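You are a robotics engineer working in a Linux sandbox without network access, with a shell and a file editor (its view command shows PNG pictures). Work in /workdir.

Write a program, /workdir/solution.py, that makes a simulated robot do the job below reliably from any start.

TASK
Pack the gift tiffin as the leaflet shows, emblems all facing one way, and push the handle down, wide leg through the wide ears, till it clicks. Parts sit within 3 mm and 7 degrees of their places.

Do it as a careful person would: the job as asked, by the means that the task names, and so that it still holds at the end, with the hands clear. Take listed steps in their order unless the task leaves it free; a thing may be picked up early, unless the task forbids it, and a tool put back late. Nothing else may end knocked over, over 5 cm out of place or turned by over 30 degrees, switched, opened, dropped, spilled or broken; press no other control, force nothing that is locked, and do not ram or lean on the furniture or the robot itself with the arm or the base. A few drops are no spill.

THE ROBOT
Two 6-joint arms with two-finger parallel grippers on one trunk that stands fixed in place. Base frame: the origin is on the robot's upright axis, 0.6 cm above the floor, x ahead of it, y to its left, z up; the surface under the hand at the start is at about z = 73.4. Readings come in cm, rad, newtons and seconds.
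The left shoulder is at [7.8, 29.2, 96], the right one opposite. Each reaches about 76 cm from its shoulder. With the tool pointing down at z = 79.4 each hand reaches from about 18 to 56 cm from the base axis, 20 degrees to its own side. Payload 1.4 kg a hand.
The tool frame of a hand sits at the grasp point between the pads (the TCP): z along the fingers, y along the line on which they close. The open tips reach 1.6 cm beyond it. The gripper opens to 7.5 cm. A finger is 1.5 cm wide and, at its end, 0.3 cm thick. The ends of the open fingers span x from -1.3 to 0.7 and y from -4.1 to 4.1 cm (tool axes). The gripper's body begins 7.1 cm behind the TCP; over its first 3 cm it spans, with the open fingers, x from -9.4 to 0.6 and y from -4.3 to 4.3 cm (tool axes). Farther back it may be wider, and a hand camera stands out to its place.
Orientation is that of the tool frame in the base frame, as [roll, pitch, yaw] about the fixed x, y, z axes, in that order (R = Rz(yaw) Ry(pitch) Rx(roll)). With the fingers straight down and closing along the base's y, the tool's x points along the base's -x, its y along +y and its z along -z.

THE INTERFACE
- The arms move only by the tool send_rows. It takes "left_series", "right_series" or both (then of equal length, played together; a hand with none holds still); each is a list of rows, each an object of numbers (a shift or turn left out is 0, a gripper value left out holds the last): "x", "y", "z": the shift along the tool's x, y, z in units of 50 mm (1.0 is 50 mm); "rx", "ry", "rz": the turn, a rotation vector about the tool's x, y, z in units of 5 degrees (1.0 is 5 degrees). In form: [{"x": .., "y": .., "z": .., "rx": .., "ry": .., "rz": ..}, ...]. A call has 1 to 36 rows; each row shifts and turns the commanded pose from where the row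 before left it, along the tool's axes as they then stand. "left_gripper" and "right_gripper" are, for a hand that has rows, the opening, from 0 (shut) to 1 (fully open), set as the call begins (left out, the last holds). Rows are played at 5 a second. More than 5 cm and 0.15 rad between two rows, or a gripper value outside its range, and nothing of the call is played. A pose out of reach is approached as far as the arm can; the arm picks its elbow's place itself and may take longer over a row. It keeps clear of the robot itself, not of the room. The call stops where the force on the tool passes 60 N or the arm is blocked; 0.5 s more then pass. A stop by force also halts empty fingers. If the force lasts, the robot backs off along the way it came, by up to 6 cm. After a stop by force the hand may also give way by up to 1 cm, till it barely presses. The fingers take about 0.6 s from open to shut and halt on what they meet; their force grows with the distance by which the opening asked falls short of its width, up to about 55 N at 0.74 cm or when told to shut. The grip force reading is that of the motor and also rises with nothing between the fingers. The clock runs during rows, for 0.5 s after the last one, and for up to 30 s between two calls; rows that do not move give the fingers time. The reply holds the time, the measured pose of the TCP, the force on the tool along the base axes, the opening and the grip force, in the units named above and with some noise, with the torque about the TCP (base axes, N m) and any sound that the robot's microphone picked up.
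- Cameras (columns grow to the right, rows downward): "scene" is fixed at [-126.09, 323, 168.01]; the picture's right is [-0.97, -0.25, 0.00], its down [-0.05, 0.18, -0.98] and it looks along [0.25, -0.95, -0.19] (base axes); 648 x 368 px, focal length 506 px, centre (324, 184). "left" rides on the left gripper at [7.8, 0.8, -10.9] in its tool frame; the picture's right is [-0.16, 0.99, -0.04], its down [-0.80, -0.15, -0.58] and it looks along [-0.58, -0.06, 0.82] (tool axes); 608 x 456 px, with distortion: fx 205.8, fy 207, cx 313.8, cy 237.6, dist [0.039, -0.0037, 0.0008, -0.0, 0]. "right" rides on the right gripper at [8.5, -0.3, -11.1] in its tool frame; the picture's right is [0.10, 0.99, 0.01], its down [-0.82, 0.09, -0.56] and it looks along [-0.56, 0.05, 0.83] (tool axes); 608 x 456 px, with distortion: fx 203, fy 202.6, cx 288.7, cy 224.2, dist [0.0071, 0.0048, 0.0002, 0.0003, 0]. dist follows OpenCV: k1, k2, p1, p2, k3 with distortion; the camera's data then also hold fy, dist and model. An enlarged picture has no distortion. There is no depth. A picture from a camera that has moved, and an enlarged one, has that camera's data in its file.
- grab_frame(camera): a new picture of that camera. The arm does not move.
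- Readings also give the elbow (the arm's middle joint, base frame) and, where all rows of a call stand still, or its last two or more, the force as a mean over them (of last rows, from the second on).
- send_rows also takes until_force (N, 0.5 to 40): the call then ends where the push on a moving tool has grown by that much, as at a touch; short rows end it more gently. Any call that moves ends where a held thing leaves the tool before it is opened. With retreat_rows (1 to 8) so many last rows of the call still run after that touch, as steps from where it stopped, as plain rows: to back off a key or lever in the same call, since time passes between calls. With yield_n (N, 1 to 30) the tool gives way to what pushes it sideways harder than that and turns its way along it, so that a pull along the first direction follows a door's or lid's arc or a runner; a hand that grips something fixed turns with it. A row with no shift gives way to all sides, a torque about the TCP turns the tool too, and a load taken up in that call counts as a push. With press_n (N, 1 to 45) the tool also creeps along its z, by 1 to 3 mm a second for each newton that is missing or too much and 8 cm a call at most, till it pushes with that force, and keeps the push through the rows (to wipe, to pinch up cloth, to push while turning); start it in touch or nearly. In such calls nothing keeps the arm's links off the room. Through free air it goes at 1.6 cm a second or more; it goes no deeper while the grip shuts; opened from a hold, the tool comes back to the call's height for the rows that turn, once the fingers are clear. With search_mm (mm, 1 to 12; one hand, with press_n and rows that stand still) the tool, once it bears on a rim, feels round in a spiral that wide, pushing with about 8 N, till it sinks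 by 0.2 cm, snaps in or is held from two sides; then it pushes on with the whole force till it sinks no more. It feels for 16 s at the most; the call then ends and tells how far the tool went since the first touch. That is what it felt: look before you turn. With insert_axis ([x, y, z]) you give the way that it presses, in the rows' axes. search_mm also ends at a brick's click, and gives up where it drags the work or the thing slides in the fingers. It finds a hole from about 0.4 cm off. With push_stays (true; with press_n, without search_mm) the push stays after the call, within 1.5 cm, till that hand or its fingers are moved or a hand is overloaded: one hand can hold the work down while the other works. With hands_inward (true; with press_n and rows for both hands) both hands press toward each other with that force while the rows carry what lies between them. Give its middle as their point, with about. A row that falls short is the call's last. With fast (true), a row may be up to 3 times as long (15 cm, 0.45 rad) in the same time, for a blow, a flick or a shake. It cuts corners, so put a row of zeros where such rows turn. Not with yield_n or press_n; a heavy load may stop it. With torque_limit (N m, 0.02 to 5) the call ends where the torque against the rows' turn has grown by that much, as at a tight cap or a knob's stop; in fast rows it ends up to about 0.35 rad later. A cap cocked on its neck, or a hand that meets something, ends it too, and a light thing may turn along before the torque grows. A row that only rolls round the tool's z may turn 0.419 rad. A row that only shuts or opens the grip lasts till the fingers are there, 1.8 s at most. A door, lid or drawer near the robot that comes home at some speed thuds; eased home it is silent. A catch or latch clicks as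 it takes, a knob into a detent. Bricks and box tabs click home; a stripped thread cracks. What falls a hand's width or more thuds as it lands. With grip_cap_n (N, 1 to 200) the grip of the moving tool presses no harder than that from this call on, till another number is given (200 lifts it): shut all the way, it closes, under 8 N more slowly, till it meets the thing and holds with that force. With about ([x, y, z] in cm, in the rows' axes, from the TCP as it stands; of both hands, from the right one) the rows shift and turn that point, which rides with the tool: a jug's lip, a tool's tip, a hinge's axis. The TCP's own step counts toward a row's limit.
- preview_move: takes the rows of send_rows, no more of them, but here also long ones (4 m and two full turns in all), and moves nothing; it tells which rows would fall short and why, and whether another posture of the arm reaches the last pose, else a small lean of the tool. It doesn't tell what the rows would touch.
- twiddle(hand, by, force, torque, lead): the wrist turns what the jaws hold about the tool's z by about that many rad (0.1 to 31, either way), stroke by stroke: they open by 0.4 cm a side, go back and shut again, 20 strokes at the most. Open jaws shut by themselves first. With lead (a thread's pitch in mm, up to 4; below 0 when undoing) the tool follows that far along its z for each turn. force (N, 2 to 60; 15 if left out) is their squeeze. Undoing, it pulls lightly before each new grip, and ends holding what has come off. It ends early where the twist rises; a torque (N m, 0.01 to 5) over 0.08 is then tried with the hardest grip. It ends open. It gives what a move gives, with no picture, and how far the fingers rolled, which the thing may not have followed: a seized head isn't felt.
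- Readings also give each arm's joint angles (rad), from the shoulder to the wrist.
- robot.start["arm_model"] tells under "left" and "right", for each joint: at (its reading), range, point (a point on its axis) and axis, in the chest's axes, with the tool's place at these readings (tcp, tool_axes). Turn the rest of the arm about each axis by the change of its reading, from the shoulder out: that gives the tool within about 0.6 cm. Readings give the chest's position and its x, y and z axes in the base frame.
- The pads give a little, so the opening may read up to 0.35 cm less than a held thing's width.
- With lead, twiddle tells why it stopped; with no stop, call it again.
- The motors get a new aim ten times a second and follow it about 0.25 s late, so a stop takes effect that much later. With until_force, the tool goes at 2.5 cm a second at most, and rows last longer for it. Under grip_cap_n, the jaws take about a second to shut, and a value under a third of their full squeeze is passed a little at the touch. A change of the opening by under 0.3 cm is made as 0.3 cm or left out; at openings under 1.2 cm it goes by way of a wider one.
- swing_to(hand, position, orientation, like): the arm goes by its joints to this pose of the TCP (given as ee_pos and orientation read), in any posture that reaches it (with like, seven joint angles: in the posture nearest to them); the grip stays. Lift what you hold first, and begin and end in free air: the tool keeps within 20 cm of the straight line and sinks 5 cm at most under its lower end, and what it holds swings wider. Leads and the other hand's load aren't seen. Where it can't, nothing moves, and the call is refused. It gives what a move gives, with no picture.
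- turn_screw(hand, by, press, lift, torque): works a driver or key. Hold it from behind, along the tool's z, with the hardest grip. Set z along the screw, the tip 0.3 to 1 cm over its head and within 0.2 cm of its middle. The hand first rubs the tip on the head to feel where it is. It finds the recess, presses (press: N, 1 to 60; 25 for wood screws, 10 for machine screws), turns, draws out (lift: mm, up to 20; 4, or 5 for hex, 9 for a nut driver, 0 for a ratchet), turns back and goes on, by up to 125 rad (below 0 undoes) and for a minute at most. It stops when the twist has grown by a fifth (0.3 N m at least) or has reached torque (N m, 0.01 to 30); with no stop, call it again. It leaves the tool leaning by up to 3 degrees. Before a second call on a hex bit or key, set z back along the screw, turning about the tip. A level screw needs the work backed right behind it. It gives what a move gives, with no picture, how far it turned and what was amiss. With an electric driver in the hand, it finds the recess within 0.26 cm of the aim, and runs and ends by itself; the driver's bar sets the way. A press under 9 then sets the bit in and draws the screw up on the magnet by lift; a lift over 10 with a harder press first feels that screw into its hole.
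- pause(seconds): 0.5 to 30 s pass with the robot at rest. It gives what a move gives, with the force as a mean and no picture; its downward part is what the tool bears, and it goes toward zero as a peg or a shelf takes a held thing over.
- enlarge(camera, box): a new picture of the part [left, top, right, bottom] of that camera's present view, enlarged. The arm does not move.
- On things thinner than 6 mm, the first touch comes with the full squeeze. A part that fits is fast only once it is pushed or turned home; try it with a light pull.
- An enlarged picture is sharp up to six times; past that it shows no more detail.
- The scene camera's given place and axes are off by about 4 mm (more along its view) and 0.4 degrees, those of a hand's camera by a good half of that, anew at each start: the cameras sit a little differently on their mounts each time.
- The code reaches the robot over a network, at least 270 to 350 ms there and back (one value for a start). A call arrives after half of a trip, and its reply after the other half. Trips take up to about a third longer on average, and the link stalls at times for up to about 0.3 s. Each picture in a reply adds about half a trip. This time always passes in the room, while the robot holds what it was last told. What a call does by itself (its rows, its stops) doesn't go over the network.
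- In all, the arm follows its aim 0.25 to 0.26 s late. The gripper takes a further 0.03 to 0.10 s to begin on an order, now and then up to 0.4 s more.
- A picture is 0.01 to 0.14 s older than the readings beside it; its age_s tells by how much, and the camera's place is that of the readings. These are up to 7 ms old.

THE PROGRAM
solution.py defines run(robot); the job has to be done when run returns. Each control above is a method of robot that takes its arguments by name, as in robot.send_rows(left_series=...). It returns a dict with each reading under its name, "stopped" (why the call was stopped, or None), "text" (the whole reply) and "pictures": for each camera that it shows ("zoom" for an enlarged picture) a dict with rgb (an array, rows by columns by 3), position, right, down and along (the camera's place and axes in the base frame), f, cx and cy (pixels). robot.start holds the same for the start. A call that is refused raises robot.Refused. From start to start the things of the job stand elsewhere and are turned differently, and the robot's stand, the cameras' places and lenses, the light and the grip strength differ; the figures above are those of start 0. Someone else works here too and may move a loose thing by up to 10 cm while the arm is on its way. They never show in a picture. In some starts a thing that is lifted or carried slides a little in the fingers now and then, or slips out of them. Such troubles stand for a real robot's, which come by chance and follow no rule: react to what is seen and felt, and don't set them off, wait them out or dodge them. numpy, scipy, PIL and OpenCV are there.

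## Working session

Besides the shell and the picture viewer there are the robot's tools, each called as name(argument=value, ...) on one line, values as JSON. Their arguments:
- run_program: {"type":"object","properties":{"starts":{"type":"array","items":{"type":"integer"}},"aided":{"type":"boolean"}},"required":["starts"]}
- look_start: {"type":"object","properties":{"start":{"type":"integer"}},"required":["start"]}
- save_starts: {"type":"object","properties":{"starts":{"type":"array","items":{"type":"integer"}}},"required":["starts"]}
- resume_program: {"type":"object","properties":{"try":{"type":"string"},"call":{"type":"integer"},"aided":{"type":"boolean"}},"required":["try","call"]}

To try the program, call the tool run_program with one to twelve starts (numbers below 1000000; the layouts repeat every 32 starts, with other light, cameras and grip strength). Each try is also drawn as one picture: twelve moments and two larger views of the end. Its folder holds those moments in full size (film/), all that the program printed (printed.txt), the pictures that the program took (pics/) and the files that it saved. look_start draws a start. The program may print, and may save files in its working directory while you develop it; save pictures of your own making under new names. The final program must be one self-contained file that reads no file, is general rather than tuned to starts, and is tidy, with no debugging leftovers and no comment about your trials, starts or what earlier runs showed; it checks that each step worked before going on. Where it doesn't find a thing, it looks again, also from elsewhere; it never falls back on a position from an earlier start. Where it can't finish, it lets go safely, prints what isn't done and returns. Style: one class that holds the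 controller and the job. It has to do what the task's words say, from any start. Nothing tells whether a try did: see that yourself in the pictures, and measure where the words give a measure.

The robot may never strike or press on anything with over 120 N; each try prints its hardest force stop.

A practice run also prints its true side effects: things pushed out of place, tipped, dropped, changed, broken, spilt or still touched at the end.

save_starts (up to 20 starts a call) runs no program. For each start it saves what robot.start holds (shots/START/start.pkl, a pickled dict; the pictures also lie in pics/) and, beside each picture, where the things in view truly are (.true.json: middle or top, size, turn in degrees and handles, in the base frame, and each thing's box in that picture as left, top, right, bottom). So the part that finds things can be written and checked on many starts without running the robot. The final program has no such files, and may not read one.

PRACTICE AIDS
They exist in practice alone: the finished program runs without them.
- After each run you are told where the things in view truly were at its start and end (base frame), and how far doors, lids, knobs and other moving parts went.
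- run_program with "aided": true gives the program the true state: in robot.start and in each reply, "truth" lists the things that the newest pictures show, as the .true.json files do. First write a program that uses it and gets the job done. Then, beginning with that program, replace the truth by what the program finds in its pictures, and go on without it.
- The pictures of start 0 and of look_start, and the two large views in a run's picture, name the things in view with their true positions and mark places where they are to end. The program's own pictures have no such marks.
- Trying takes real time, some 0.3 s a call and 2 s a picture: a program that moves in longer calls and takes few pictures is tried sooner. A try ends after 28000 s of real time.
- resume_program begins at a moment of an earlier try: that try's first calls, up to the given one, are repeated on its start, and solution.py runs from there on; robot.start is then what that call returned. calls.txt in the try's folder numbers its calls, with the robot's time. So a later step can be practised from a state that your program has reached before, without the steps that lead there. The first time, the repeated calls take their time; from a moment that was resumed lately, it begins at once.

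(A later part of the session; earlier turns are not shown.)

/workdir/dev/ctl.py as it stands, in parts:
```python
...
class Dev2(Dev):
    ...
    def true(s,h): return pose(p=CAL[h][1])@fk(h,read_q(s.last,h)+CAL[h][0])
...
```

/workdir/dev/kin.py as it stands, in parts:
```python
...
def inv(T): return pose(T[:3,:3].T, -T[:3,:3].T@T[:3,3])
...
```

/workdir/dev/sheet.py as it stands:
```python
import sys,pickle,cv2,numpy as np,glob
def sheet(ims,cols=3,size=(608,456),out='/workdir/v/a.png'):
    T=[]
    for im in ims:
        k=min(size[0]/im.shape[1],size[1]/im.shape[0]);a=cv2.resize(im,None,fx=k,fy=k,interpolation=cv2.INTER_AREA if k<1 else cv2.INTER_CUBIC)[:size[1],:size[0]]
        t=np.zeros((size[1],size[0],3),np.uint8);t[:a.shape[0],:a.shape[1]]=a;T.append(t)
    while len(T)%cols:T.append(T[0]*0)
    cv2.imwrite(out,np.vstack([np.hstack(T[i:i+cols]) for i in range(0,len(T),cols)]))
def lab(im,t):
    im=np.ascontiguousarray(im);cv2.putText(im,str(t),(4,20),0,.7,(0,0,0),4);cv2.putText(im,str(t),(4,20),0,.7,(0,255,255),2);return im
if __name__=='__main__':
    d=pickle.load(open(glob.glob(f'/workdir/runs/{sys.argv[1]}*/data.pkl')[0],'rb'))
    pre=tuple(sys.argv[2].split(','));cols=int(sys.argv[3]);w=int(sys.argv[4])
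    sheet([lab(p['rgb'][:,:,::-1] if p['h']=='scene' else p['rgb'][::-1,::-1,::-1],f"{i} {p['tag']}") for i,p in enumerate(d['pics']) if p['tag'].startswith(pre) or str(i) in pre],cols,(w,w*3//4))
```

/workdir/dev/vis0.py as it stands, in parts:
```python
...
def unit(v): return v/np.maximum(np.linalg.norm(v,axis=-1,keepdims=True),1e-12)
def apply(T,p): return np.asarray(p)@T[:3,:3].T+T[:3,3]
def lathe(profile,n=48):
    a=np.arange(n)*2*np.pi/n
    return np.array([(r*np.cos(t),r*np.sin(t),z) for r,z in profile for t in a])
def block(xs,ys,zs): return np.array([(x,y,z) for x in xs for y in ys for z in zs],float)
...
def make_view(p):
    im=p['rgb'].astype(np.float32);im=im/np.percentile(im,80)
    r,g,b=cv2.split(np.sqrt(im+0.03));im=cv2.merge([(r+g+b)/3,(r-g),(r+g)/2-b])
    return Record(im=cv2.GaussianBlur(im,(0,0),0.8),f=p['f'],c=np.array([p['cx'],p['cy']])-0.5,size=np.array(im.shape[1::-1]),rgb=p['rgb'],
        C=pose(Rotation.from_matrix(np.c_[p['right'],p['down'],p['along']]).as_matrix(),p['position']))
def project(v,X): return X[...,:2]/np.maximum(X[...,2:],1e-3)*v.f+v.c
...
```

resume_program(try="014_start1", call=81, aided=true)

```text
start 1: the program ran to its end; ended at 182 s after 38 calls; force stops 0; side effects: none; picture: runs/015_start1/film.png
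truly, at the start (base frame, cm): deep tiffin tin middle [34.6, 22.3, 78.5], turned -25.0 degrees; choco cookie tub middle [34.0, -2.8, 76.4], turned 168.0 degrees; choco cookie tub middle [51.0, 12.1, 76.4], turned -50.0 degrees; yellow tiffin tin middle [31.9, 37.9, 77.2], turned -46.0 degrees; cheese cookie tub middle [40.1, -18.3, 76.4], turned 124.0 degrees; red tiffin tin middle [29.4, 52.6, 77.2], turned -118.0 degrees; jam cookie tub middle [60.7, -2.0, 76.4], turned -87.0 degrees; tiffin lid middle [44.4, 50.8, 76.3], turned 76.0 degrees; tiffin handle middle [50.4, -6.5, 83.9], turned -82.0 degrees; handle stand middle [50.7, -6.5, 76.8], turned -82.0 degrees
truly, at the end (base frame, cm): deep tiffin tin middle [34.6, 22.3, 78.5], turned -25.0 degrees; choco cookie tub middle [34.0, -2.8, 76.4], turned 168.0 degrees; choco cookie tub middle [51.0, 12.1, 76.4], turned -50.0 degrees; yellow tiffin tin middle [31.9, 37.9, 77.2], turned -46.0 degrees; cheese cookie tub middle [40.1, -18.3, 76.4], turned 124.0 degrees; red tiffin tin middle [29.4, 52.6, 77.2], turned -118.0 degrees; jam cookie tub middle [60.7, -2.0, 76.4], turned -87.0 degrees; tiffin lid middle [44.4, 50.8, 76.3], turned 76.0 degrees; tiffin handle middle [34.6, 22.3, 88.2], turned -26.0 degrees; handle stand middle [50.8, -6.4, 76.8], turned -82.0 degrees
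   err [-0.112  0.012  0.041] [ 1. -5.  3.  1. -2.  1.] lag [  4.   5.   5. -23.  14.   5.] [3.2, -1.6, 0.9] 0.9 0.1
   err [ 0.058 -0.019 -0.042] [ 1. -0.  2. -4. -3.  1.] lag [  3.  11.   0. -18.  17.   5.] [-4.8, 1.5, -2.1] 0.9 0.0
   err [ 0.09  -0.123 -0.107] [-2.  5. -1. -4. -2.  0.] lag [ 2.  6.  1. -1. 19. -9.] [-2.7, 1.4, -2.3] 0.9 0.0
1 [-0.06  -0.084  0.426] [  2.   6.   7. -13.  20. -10.] [1.5, 1.0, 3.4] 0.9
   T tiffin handle [34.6, 22.3, 88.3] -26.0 0 [80.3, 96.4]
2 [-0.209 -0.071  0.077] [  4.   6.   5. -17.  19.  -9.] [1.1, 0.4, 2.3] 0.9
   T tiffin handle [34.6, 22.3, 88.3] -26.0 0 [80.3, 96.4]
3 [-0.179 -0.063 -0.193] [  3.   5.   7. -18.  18.  -7.] [-1.2, 1.4, 2.2] 0.9
   T tiffin handle [34.6, 22.3, 88.3] -26.0 0 [80.3, 96.4]
4 [-0.318 -0.022 -0.464] [  4.   6.   7. -24.  18.  -9.] [3.5, -0.8, 4.7] 0.9
   T tiffin handle [34.6, 22.3, 88.3] -26.0 0 [80.3, 96.4]
5 [-0.368  0.146 -0.623] [  3.   9.   9. -30.  11.  -9.] [1.8, 0.4, 10.2] 0.9
   T tiffin handle [34.6, 22.4, 88.3] -26.0 1 [80.1, 96.4]
  !! None ['heard: snap']
6 [-0.287  0.02  -0.732] [  5.  15.  11. -27.  12.  -4.] [2.1, -1.2, 15.8] 0.88
   T tiffin handle [34.6, 22.3, 88.2] -26.0 0 [80.2, 96.3]
7 [-0.287  0.027 -0.797] [  3.  18.  17. -34.  14.  -5.] [-0.3, -0.6, 22.5] 0.88
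   T tiffin handle [34.6, 22.3, 88.2] -26.0 0 [80.2, 96.3]
8 [-0.405  0.005 -0.979] [  8.  23.  17. -38.   9.  -2.] [-1.9, 0.6, 24.3] 0.88
   T tiffin handle [34.6, 22.3, 88.2] -26.0 0 [80.2, 96.3]
9 [-0.445  0.024 -1.257] [  8.  24.  16. -40.   9.  -1.] [-1.3, 0.4, 26.9] 0.88
   T tiffin handle [34.6, 22.3, 88.2] -26.0 0 [80.2, 96.3]
10 [-0.444  0.035 -1.329] [  8.  26.  24. -48.   8.  -2.] [-0.3, -0.3, 34.3] 0.88
   T tiffin handle [34.6, 22.3, 88.2] -26.0 0 [80.1, 96.3]
11 [-0.444  0.083 -1.387] [  7.  31.  28. -53.   6.  -1.] [-2.3, -0.7, 40.6] 0.88
   T tiffin handle [34.6, 22.3, 88.2] -26.0 0 [80.1, 96.3]
12 [-0.445  0.141 -1.443] [  6.  36.  33. -59.   5.  -0.] [-0.1, -1.4, 47.9] 0.88
   T tiffin handle [34.6, 22.3, 88.2] -26.0 0 [80.1, 96.3]
   T deep tiffin tin [34.6, 22.3, 78.5] -25.0 0 [74.8, 82.2]
   T tiffin handle [34.6, 22.3, 88.2] -26.0 0 [80.2, 96.3]
```

```bash
cd /workdir
df -h . | tail -1; du -sh runs; python3 - <<'E'
import sys; sys.path.insert(0,'dev')
from sheet import *
import json
d=pickle.load(open('runs/006_start1/data.pkl','rb'))['pics']
ims=[lab(d[i]['rgb'][::-1,::-1,::-1] if d[i]['h']!='scene' else d[i]['rgb'][:,:,::-1],i) for i in (4,6,7,9,13,15)]
ims=[(255*(im/255.)**.6).astype(np.uint8) for im in ims]
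sheet(ims,3,(620,450))
Y={}
L=[]
for s in range(32):
    T={}
    for f in glob.glob(f'shots/{s}/pics/*.true.json'):
        for t in json.load(open(f))['things']: T[(t['name'],tuple(t['centre']))]=t
    for (n,c),t in T.items():
        Y.setdefault(n,[]).append(int(t['yaw']))
        if 'leaf' in n: L.append((s,c,t['yaw']))
for n in Y:
    if 'tin' in n or 'handle' in n: print(n,sorted(Y[n]))
print(L, {n:len(v) for n,v in Y.items()})
E
```

```text
/dev/vda        252G  2.0G   80G   3% /
516M	runs
deep tiffin tin [-179, -176, -167, -166, -137, -134, -133, -121, -120, -92, -83, -76, -71, -25, -21, -20, 11, 17, 22, 24, 45, 55, 67, 77, 86, 96, 114, 133, 164, 169, 175, 178]
yellow tiffin tin [-178, -162, -83, -77, -69, -58, -54, -46, -36, -26, -14, -8, -7, 0, 27, 31, 50, 50, 79, 82, 88, 89, 95, 96, 118, 119, 132, 147, 150, 161, 171, 178]
red tiffin tin [-169, -158, -146, -136, -118, -110, -102, -99, -97, -94, -53, -22, -15, -12, -5, 3, 26, 34, 63, 68, 78, 79, 96, 100, 104, 105, 107, 124, 130, 162, 170, 172]
tiffin handle [-155, -137, -127, -126, -121, -117, -110, -109, -105, -105, -104, -102, -101, -100, -99, -98, -94, -87, -86, -86, -86, -84, -83, -82, -73, -69, -64, -58, -58, -55, -50, -44]
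handle stand [-155, -137, -127, -121, -110, -109, -105, -105, -104, -102, -101, -98, -87, -86, -86, -86, -84, -82, -64, -58, -58, -55, -50]
[(17, (63.5, 55.0, 87.0), -83.0)] {'deep tiffin tin': 32, 'choco cookie tub': 63, 'yellow tiffin tin': 32, 'cheese cookie tub': 32, 'red tiffin tin': 32, 'jam cookie tub': 32, 'tiffin lid': 32, 'tiffin handle': 32, 'handle stand': 23, 'leaflet': 1}
```

View /workdir/v/a.png

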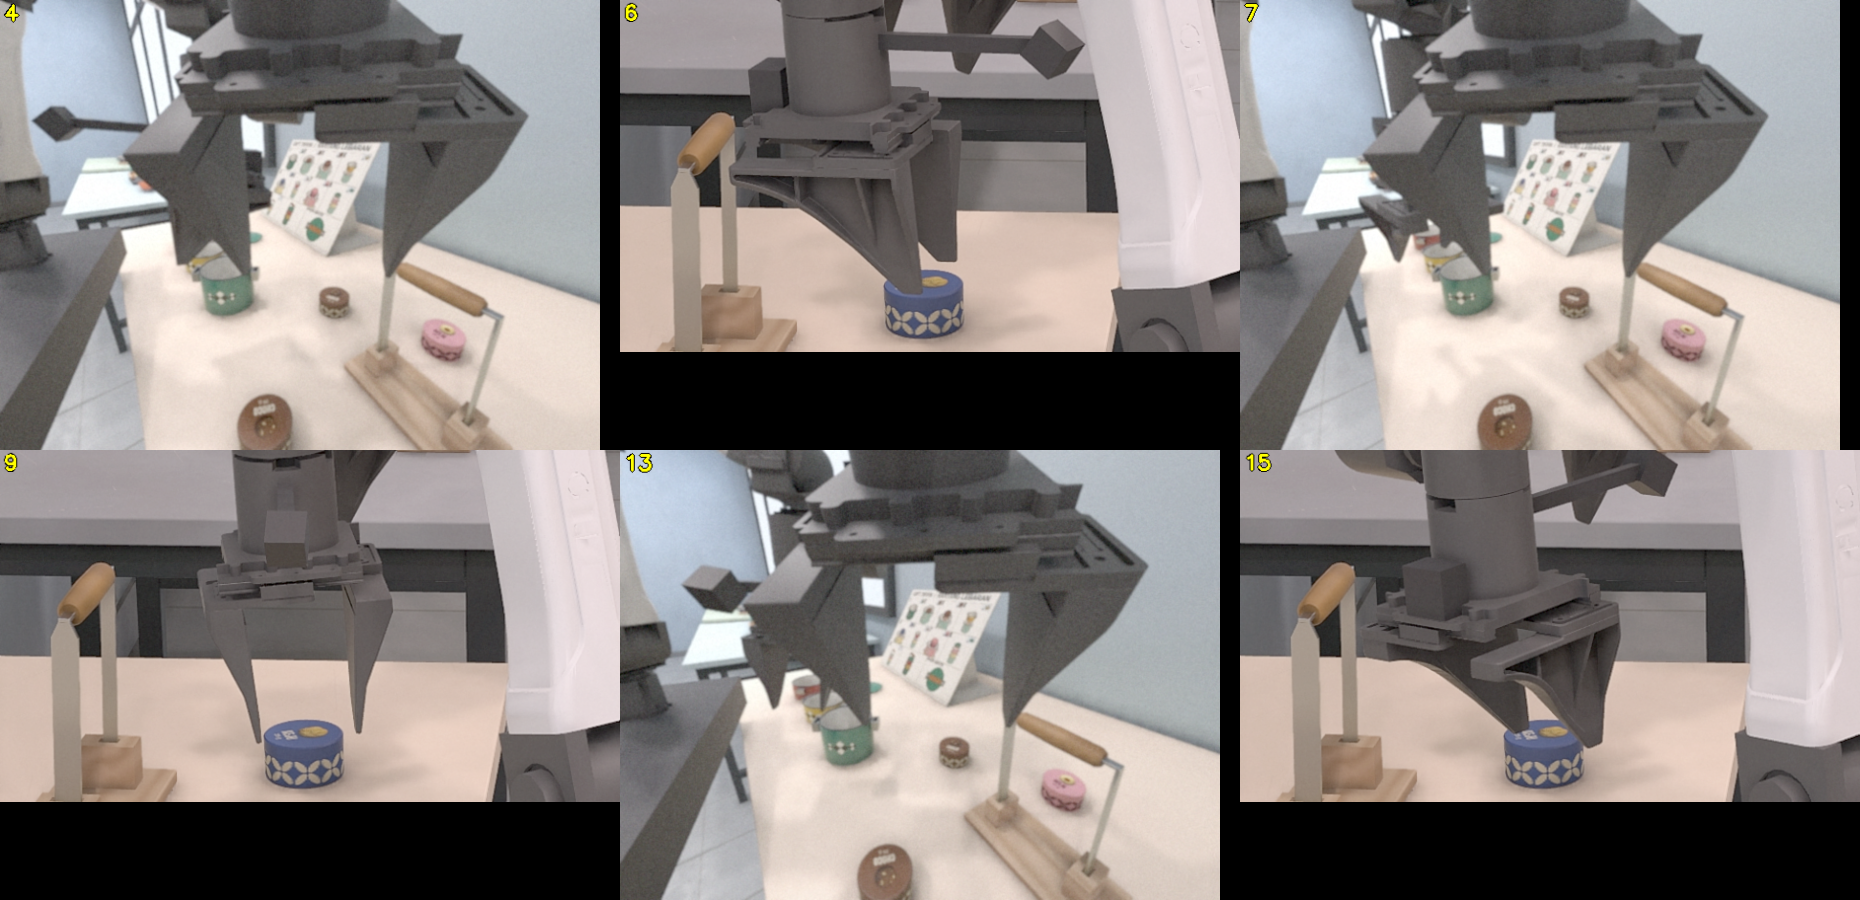

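```bash
cd /workdir/dev && python3 - <<'E'
from vis0 import *
from sheet import *
d=pickle.load(open('../runs/006_start1/data.pkl','rb'))['pics']
d2=pickle.load(open('../runs/012_start1/data.pkl','rb'))['pics']
ims=[]
import json
ps=[d[4],d2[9],d2[14]]
for s in (1,5,9,12,20,25):
    ps.append(pickle.load(open(f'../shots/{s}/start.pkl','rb'))['pictures']['scene'])
for p in ps:
    v=make_view(p);im=np.ascontiguousarray((255*(p['rgb'][:,:,::-1]/255.)**.6).astype(np.uint8))
    for x,z,c in [(12.5,89.3,(0,0,255)),(12.5,85,(0,255,0)),(-10,89.3,(255,0,0))]:
        X=apply(inv(v.C),[[x,y,z] for y in range(-40,41,5)]);X=X[X[:,2]>1]
        for u in project(v,X): cv2.circle(im,tuple(np.rint(u).astype(int)),2,c,-1)
    ims.append(im)
sheet(ims,3,(620,400))
E
```

```text
(no output)
```

View /workdir/v/a.png

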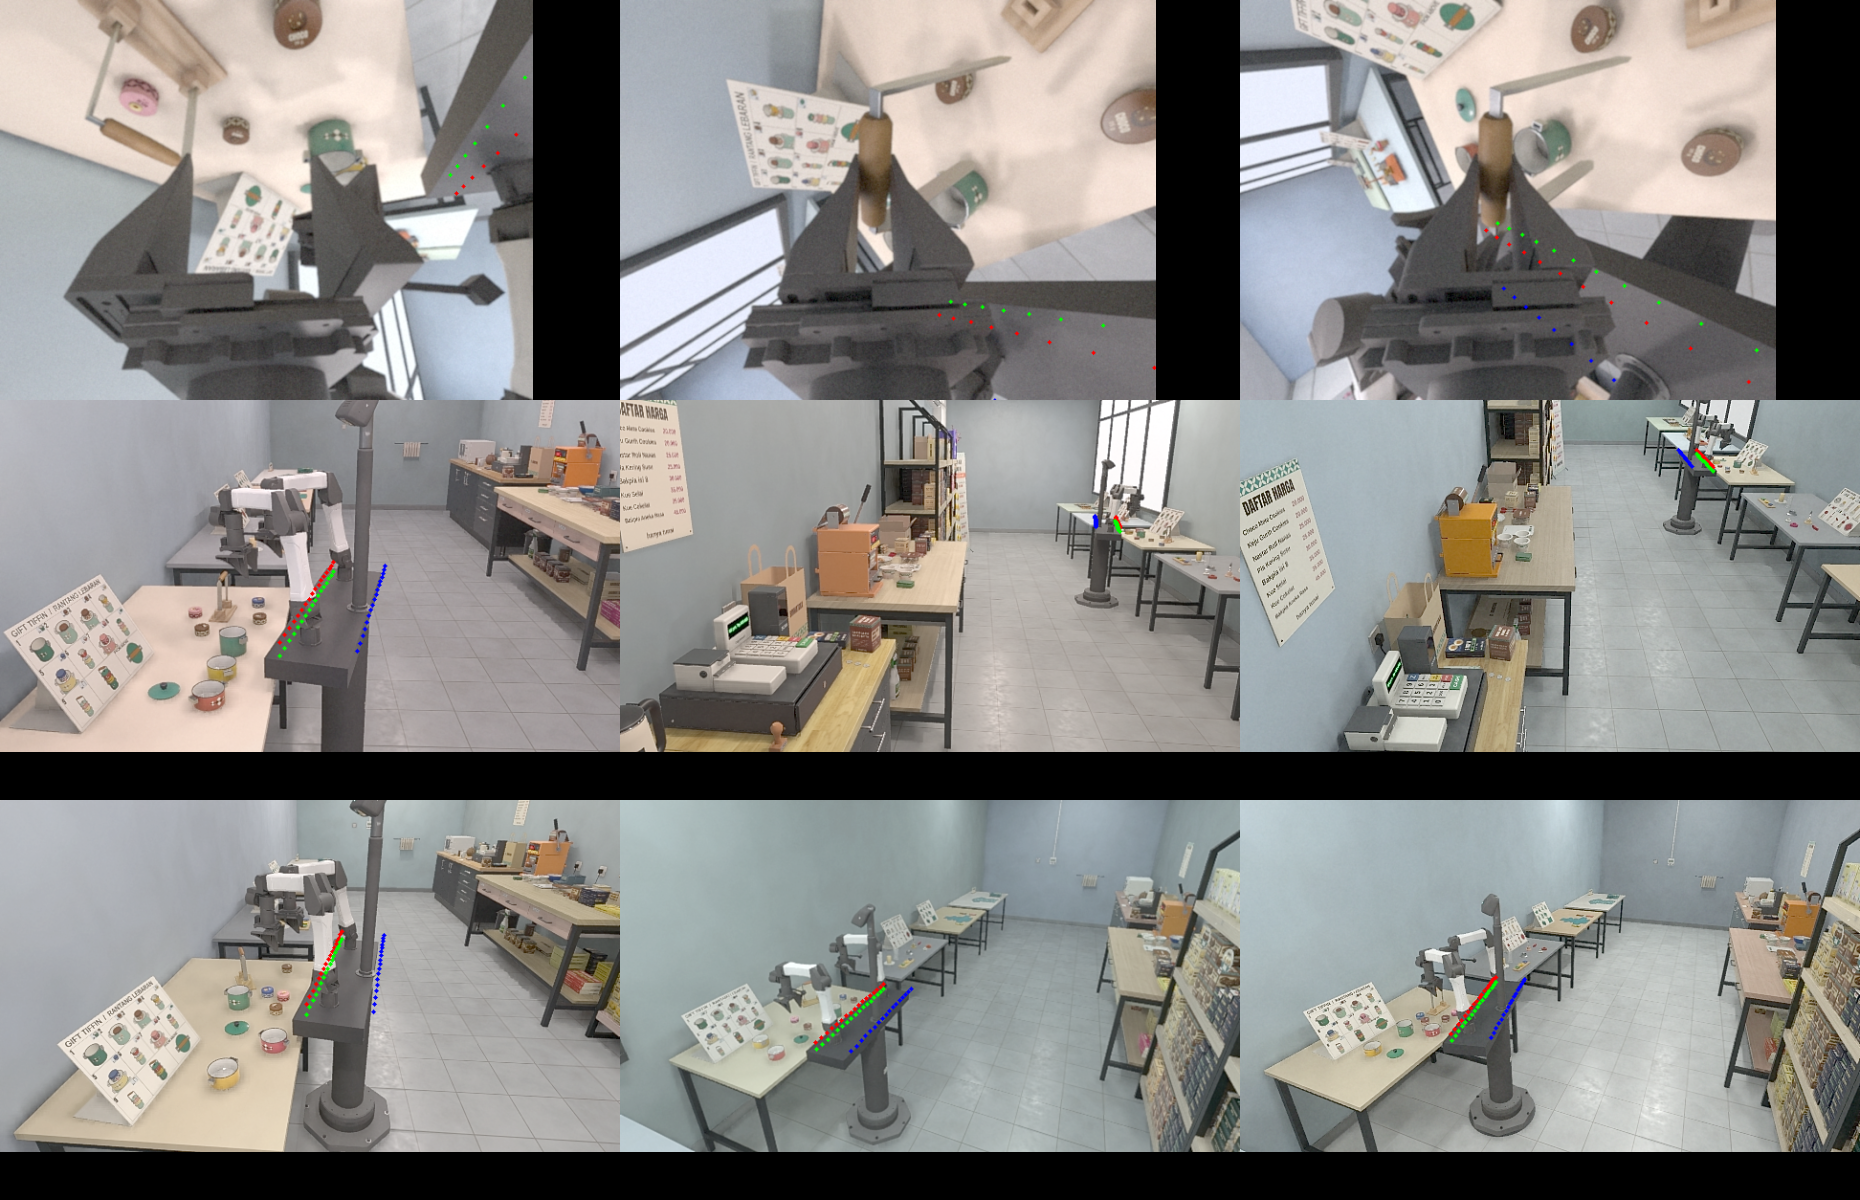

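```bash
cd /workdir/dev && cat > lay.py <<'E'
import json,glob,pickle,numpy as np
def layout(s):
    T={}
    for f in glob.glob(f'/workdir/shots/{s%32}/pics/*.true.json'):
        for t in json.load(open(f))['things']: T[(t['name'],tuple(t['centre']))]=t
    return [t for t in T.values() if 'leaf' not in t['name'] and 'stand' not in t['name']]
def start(s): return pickle.load(open(f'/workdir/shots/{s}/start.pkl','rb'))
E
python3 - <<'E'
from vis0 import *
from sheet import *
from lay import *
ims=[]
for s in (1,12):
    p=start(s)['pictures']['scene'];v=make_view(p);im=cv2.resize((255*(p['rgb'][:,:,::-1]/255.)**.5).astype(np.uint8),None,fx=3,fy=3)
    for u in project(v,apply(inv(v.C),block([16,-8],[-42,42],[80,86]))): cv2.circle(im,tuple(np.rint(u*3+1).astype(int)),3,(0,0,255),-1)
    ims.append(im[350:950,600:1400])
sheet(ims,2,(600,450),out='../v/b.png')
ims=[]
for s in range(32):
    p=start(s)['pictures']['left'];v=make_view(p);L=layout(s);z=min(t['foot_top_z'][0] for t in L)
    K=np.array([[p['f'],0,p['cx']],[0,p['fy'],p['cy']],[0,0,1]])
    tr=[t for t in json.load(open(f'../shots/{s}/pics/000_left.true.json'))['things'] if 'tub' in t['name'] or 'tin' in t['name']]
    a=unit(apply(inv(v.C),[t['centre'] for t in tr]));b=unit(np.array([[((t['box'][0]+t['box'][2])/2-p['cx'])/p['f'],((t['box'][1]+t['box'][3])/2-p['cy'])/p['f'],1] for t in tr]))
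    R=Rotation.align_vectors(b,a)[0].as_matrix()
    xs,ys=np.meshgrid(np.arange(95,5,-.4),np.arange(100,-20,-.4),indexing='ij')
    X=apply(inv(v.C),np.dstack([xs,ys,xs*0+z]).reshape(-1,3))@R.T
    u=cv2.projectPoints(X,np.zeros(3),np.zeros(3),K,np.array(p['dist'],float))[0].reshape(*xs.shape,2).astype(np.float32)
    im=cv2.remap(p['rgb'][:,:,::-1],u,None,cv2.INTER_LINEAR)
    px=lambda P:np.rint(np.c_[(100-P[:,1])/.4,(95-P[:,0])/.4]).astype(np.int32)
    c=np.array([t['centre'][:2] for t in L]+[[6,-60],[6,60],[30,-50],[30,45]]);ring=lathe([(7,0)],16)[:,:2]
    cv2.polylines(im,[cv2.convexHull(px((c[:,None]+ring).reshape(-1,2)))],True,(0,0,255))
    for q in px(c):cv2.circle(im,tuple(q),2,(255,0,255),-1)
    ims.append(lab(im,s))
sheet(ims,6,(300,225))
E
```

```text
Traceback (most recent call last):
  File "<stdin>", line 15, in <module>
KeyError: 'box'
```

View /workdir/v/a.png

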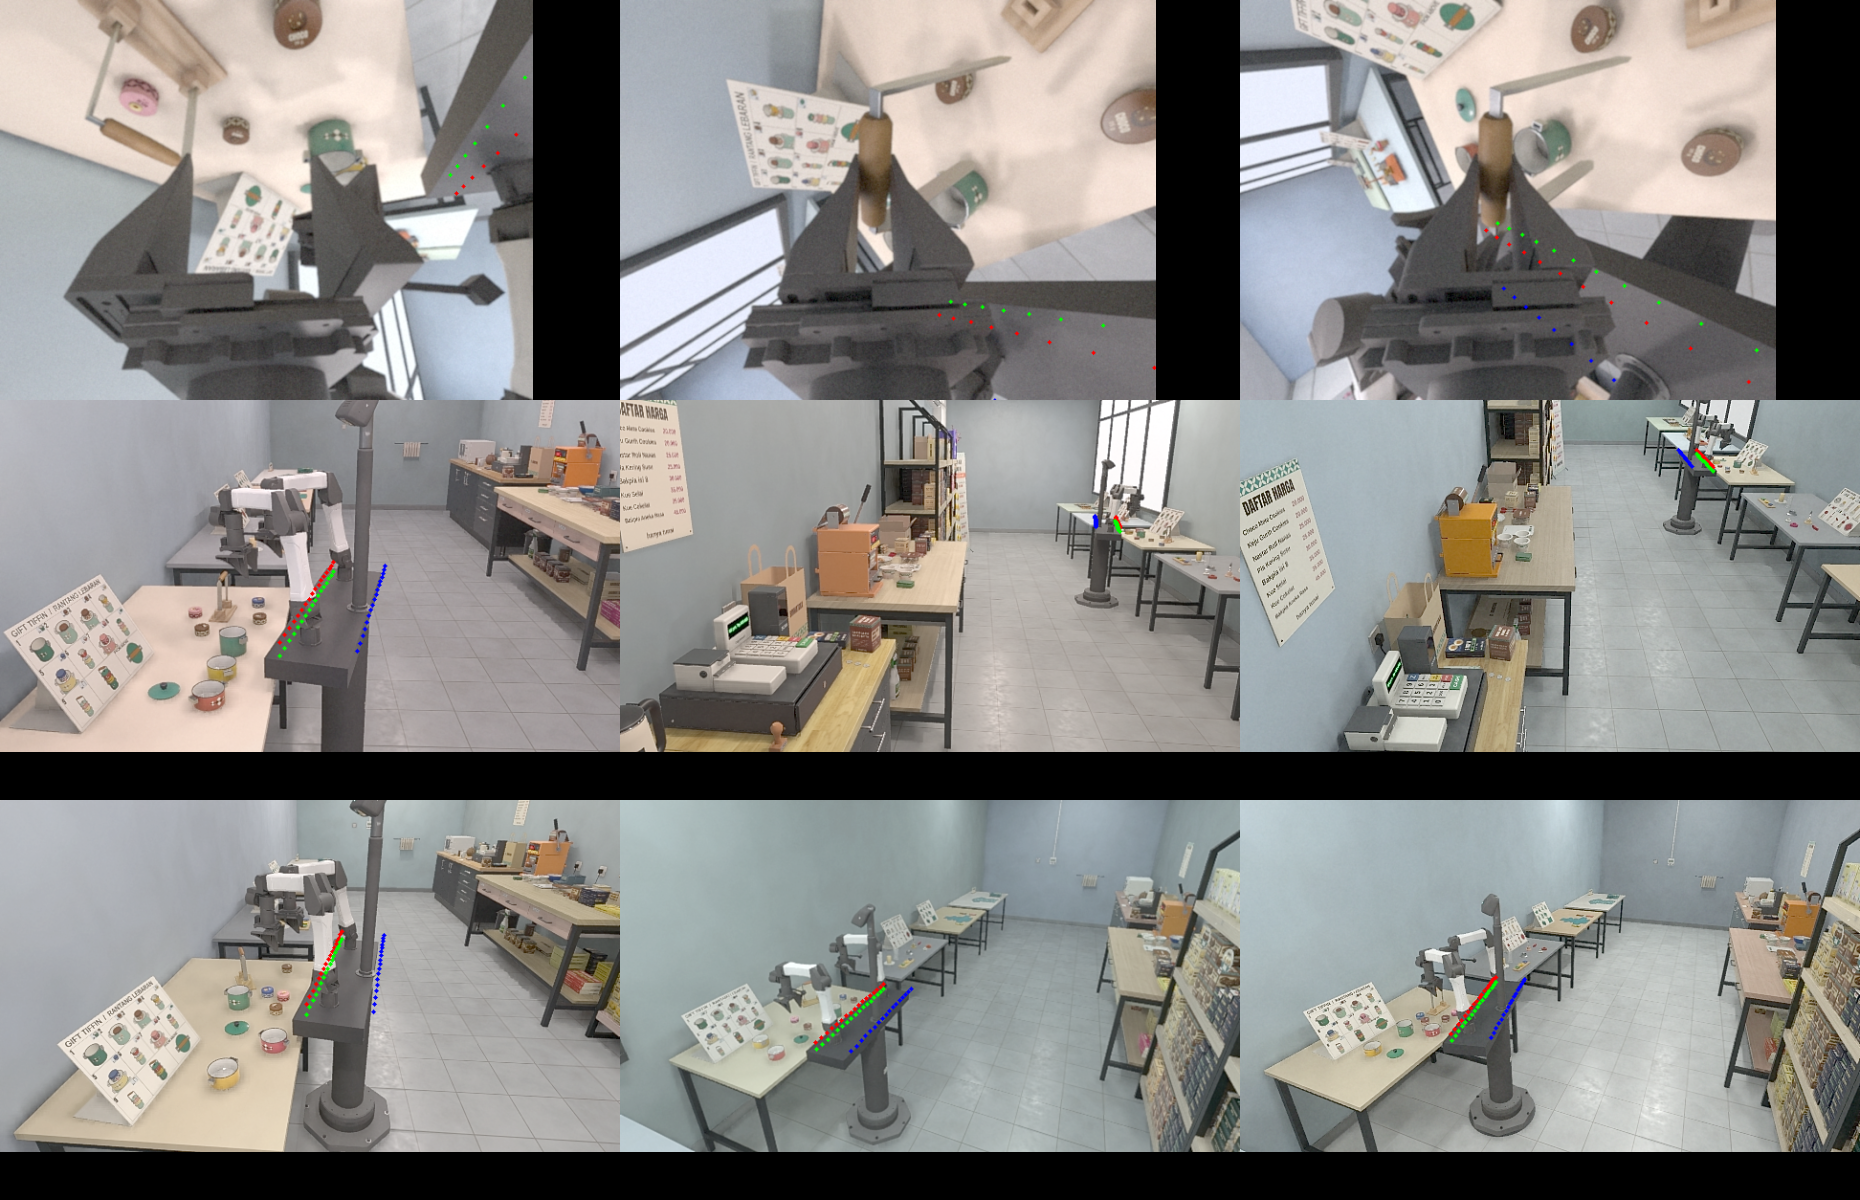

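View /workdir/v/b.png

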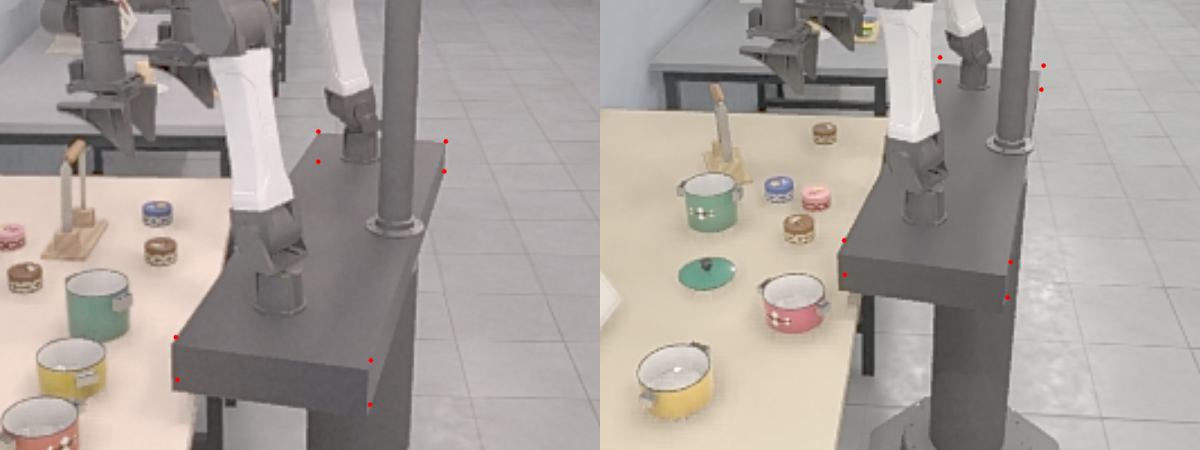

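```bash
cd /workdir/dev && python3 - <<'E'
from vis0 import *
from sheet import *
from lay import *
ims=[]
for s in range(32):
    p=start(s)['pictures']['left'];v=make_view(p);L=layout(s);z=min(t['foot_top_z'][0] for t in L)
    K=np.array([[p['f'],0,p['cx']],[0,p['fy'],p['cy']],[0,0,1]])
    tr=[t for t in json.load(open(f'../shots/{s}/pics/000_left.true.json'))['things'] if ('tub' in t['name'] or 'tin' in t['name']) and 'box' in t]
    a=unit(apply(inv(v.C),[t['centre'] for t in tr]));b=unit(np.array([[((t['box'][0]+t['box'][2])/2-p['cx'])/p['f'],((t['box'][1]+t['box'][3])/2-p['cy'])/p['f'],1] for t in tr]))
    R=Rotation.align_vectors(b,a)[0].as_matrix()
    xs,ys=np.meshgrid(np.arange(90,10,-.4),np.arange(90,-5,-.4),indexing='ij')
    X=apply(inv(v.C),np.dstack([xs,ys,xs*0+z]).reshape(-1,3))@R.T
    u=cv2.projectPoints(X,np.zeros(3),np.zeros(3),K,np.array(p['dist'],float))[0].reshape(*xs.shape,2).astype(np.float32)
    im=cv2.remap(p['rgb'][:,:,::-1],u,None,cv2.INTER_LINEAR)
    px=lambda P:np.rint(np.c_[(90-P[:,1])/.4,(90-P[:,0])/.4]).astype(np.int32)
    c=np.array([t['centre'][:2] for t in L]+[[6,-60],[6,60],[30,-50],[30,45]]);ring=lathe([(7,0)],16)[:,:2]
    cv2.polylines(im,[cv2.convexHull(px((c[:,None]+ring).reshape(-1,2)))],True,(0,0,255))
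    for q in px(c):cv2.circle(im,tuple(q),2,(255,0,255),-1)
    ims.append(lab(im,s))
sheet(ims,8,(238,200))
E
```

```text
(no output)
```

View /workdir/v/a.png

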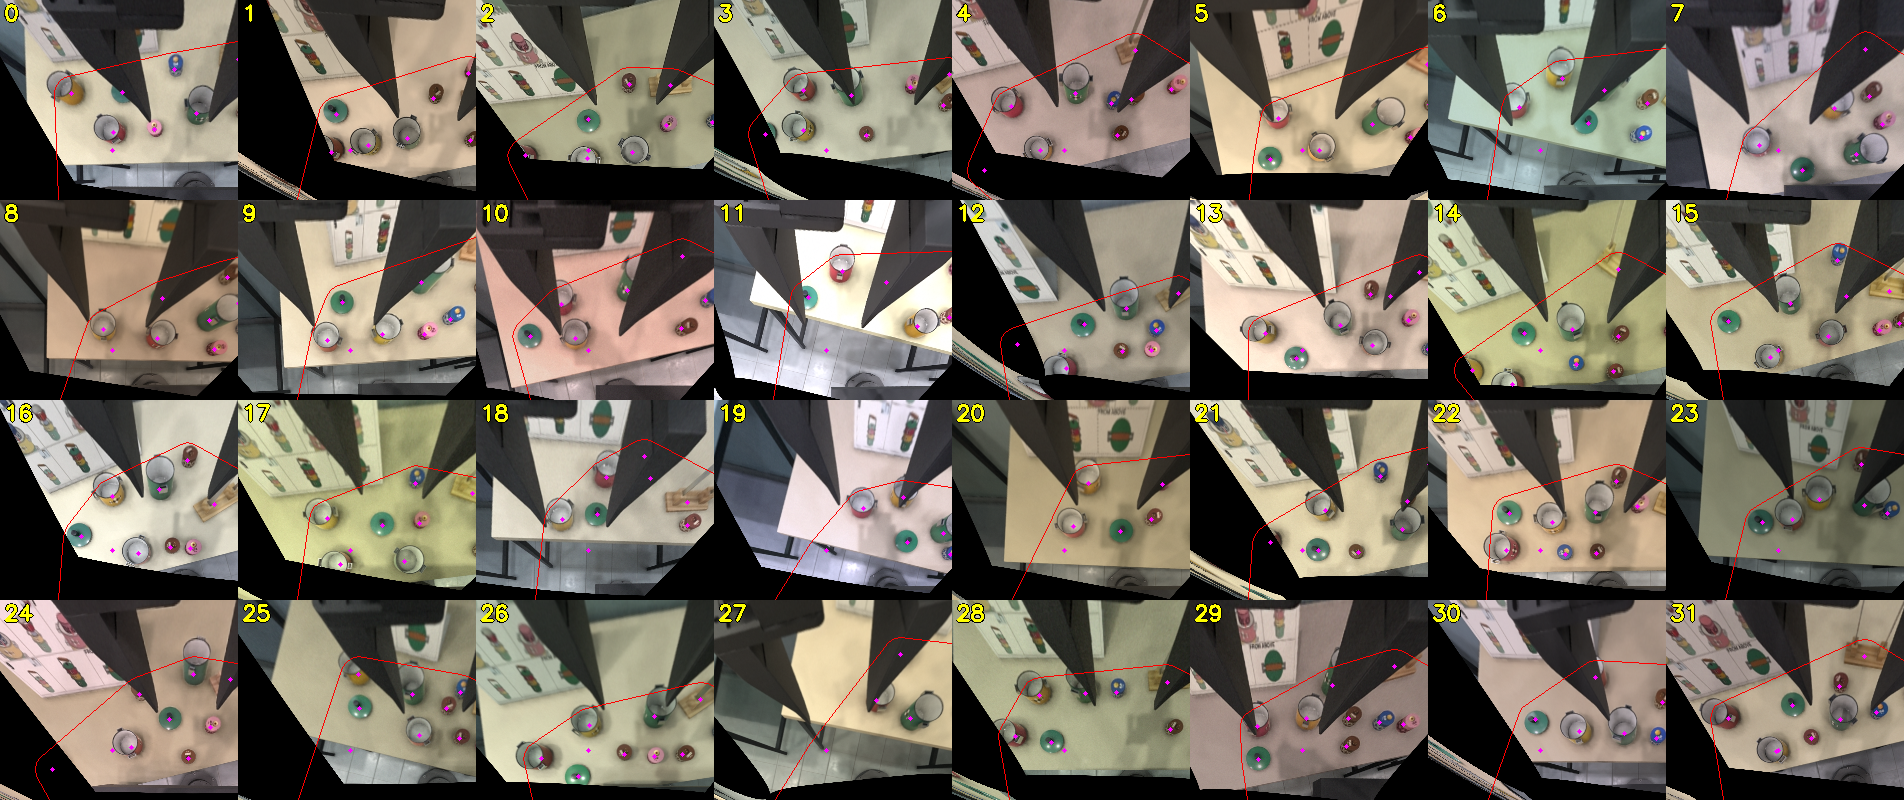

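```bash
cd /workdir/dev
python3 - <<'E'
from sheet import *
d=pickle.load(open('../runs/006_start1/data.pkl','rb'))['pics']
g=lambda im:(255*(im/255.)**.6).astype(np.uint8)
ims=[g(d[0]['rgb'][::-1,::-1,::-1]),g(d[17]['rgb'][::-1,::-1,::-1][:150,130:330]),g(d[17]['rgb'][::-1,::-1,::-1][:150,408:])]
for n in (22,25,29,62,65,96,23,63,97):
    ims.append(g(cv2.imread(f'../runs/008_start1/pics/{n:03d}_zoom.png')[::-1,::-1]))
sheet(ims,4,(480,360))
E
```

```text
(no output)
```

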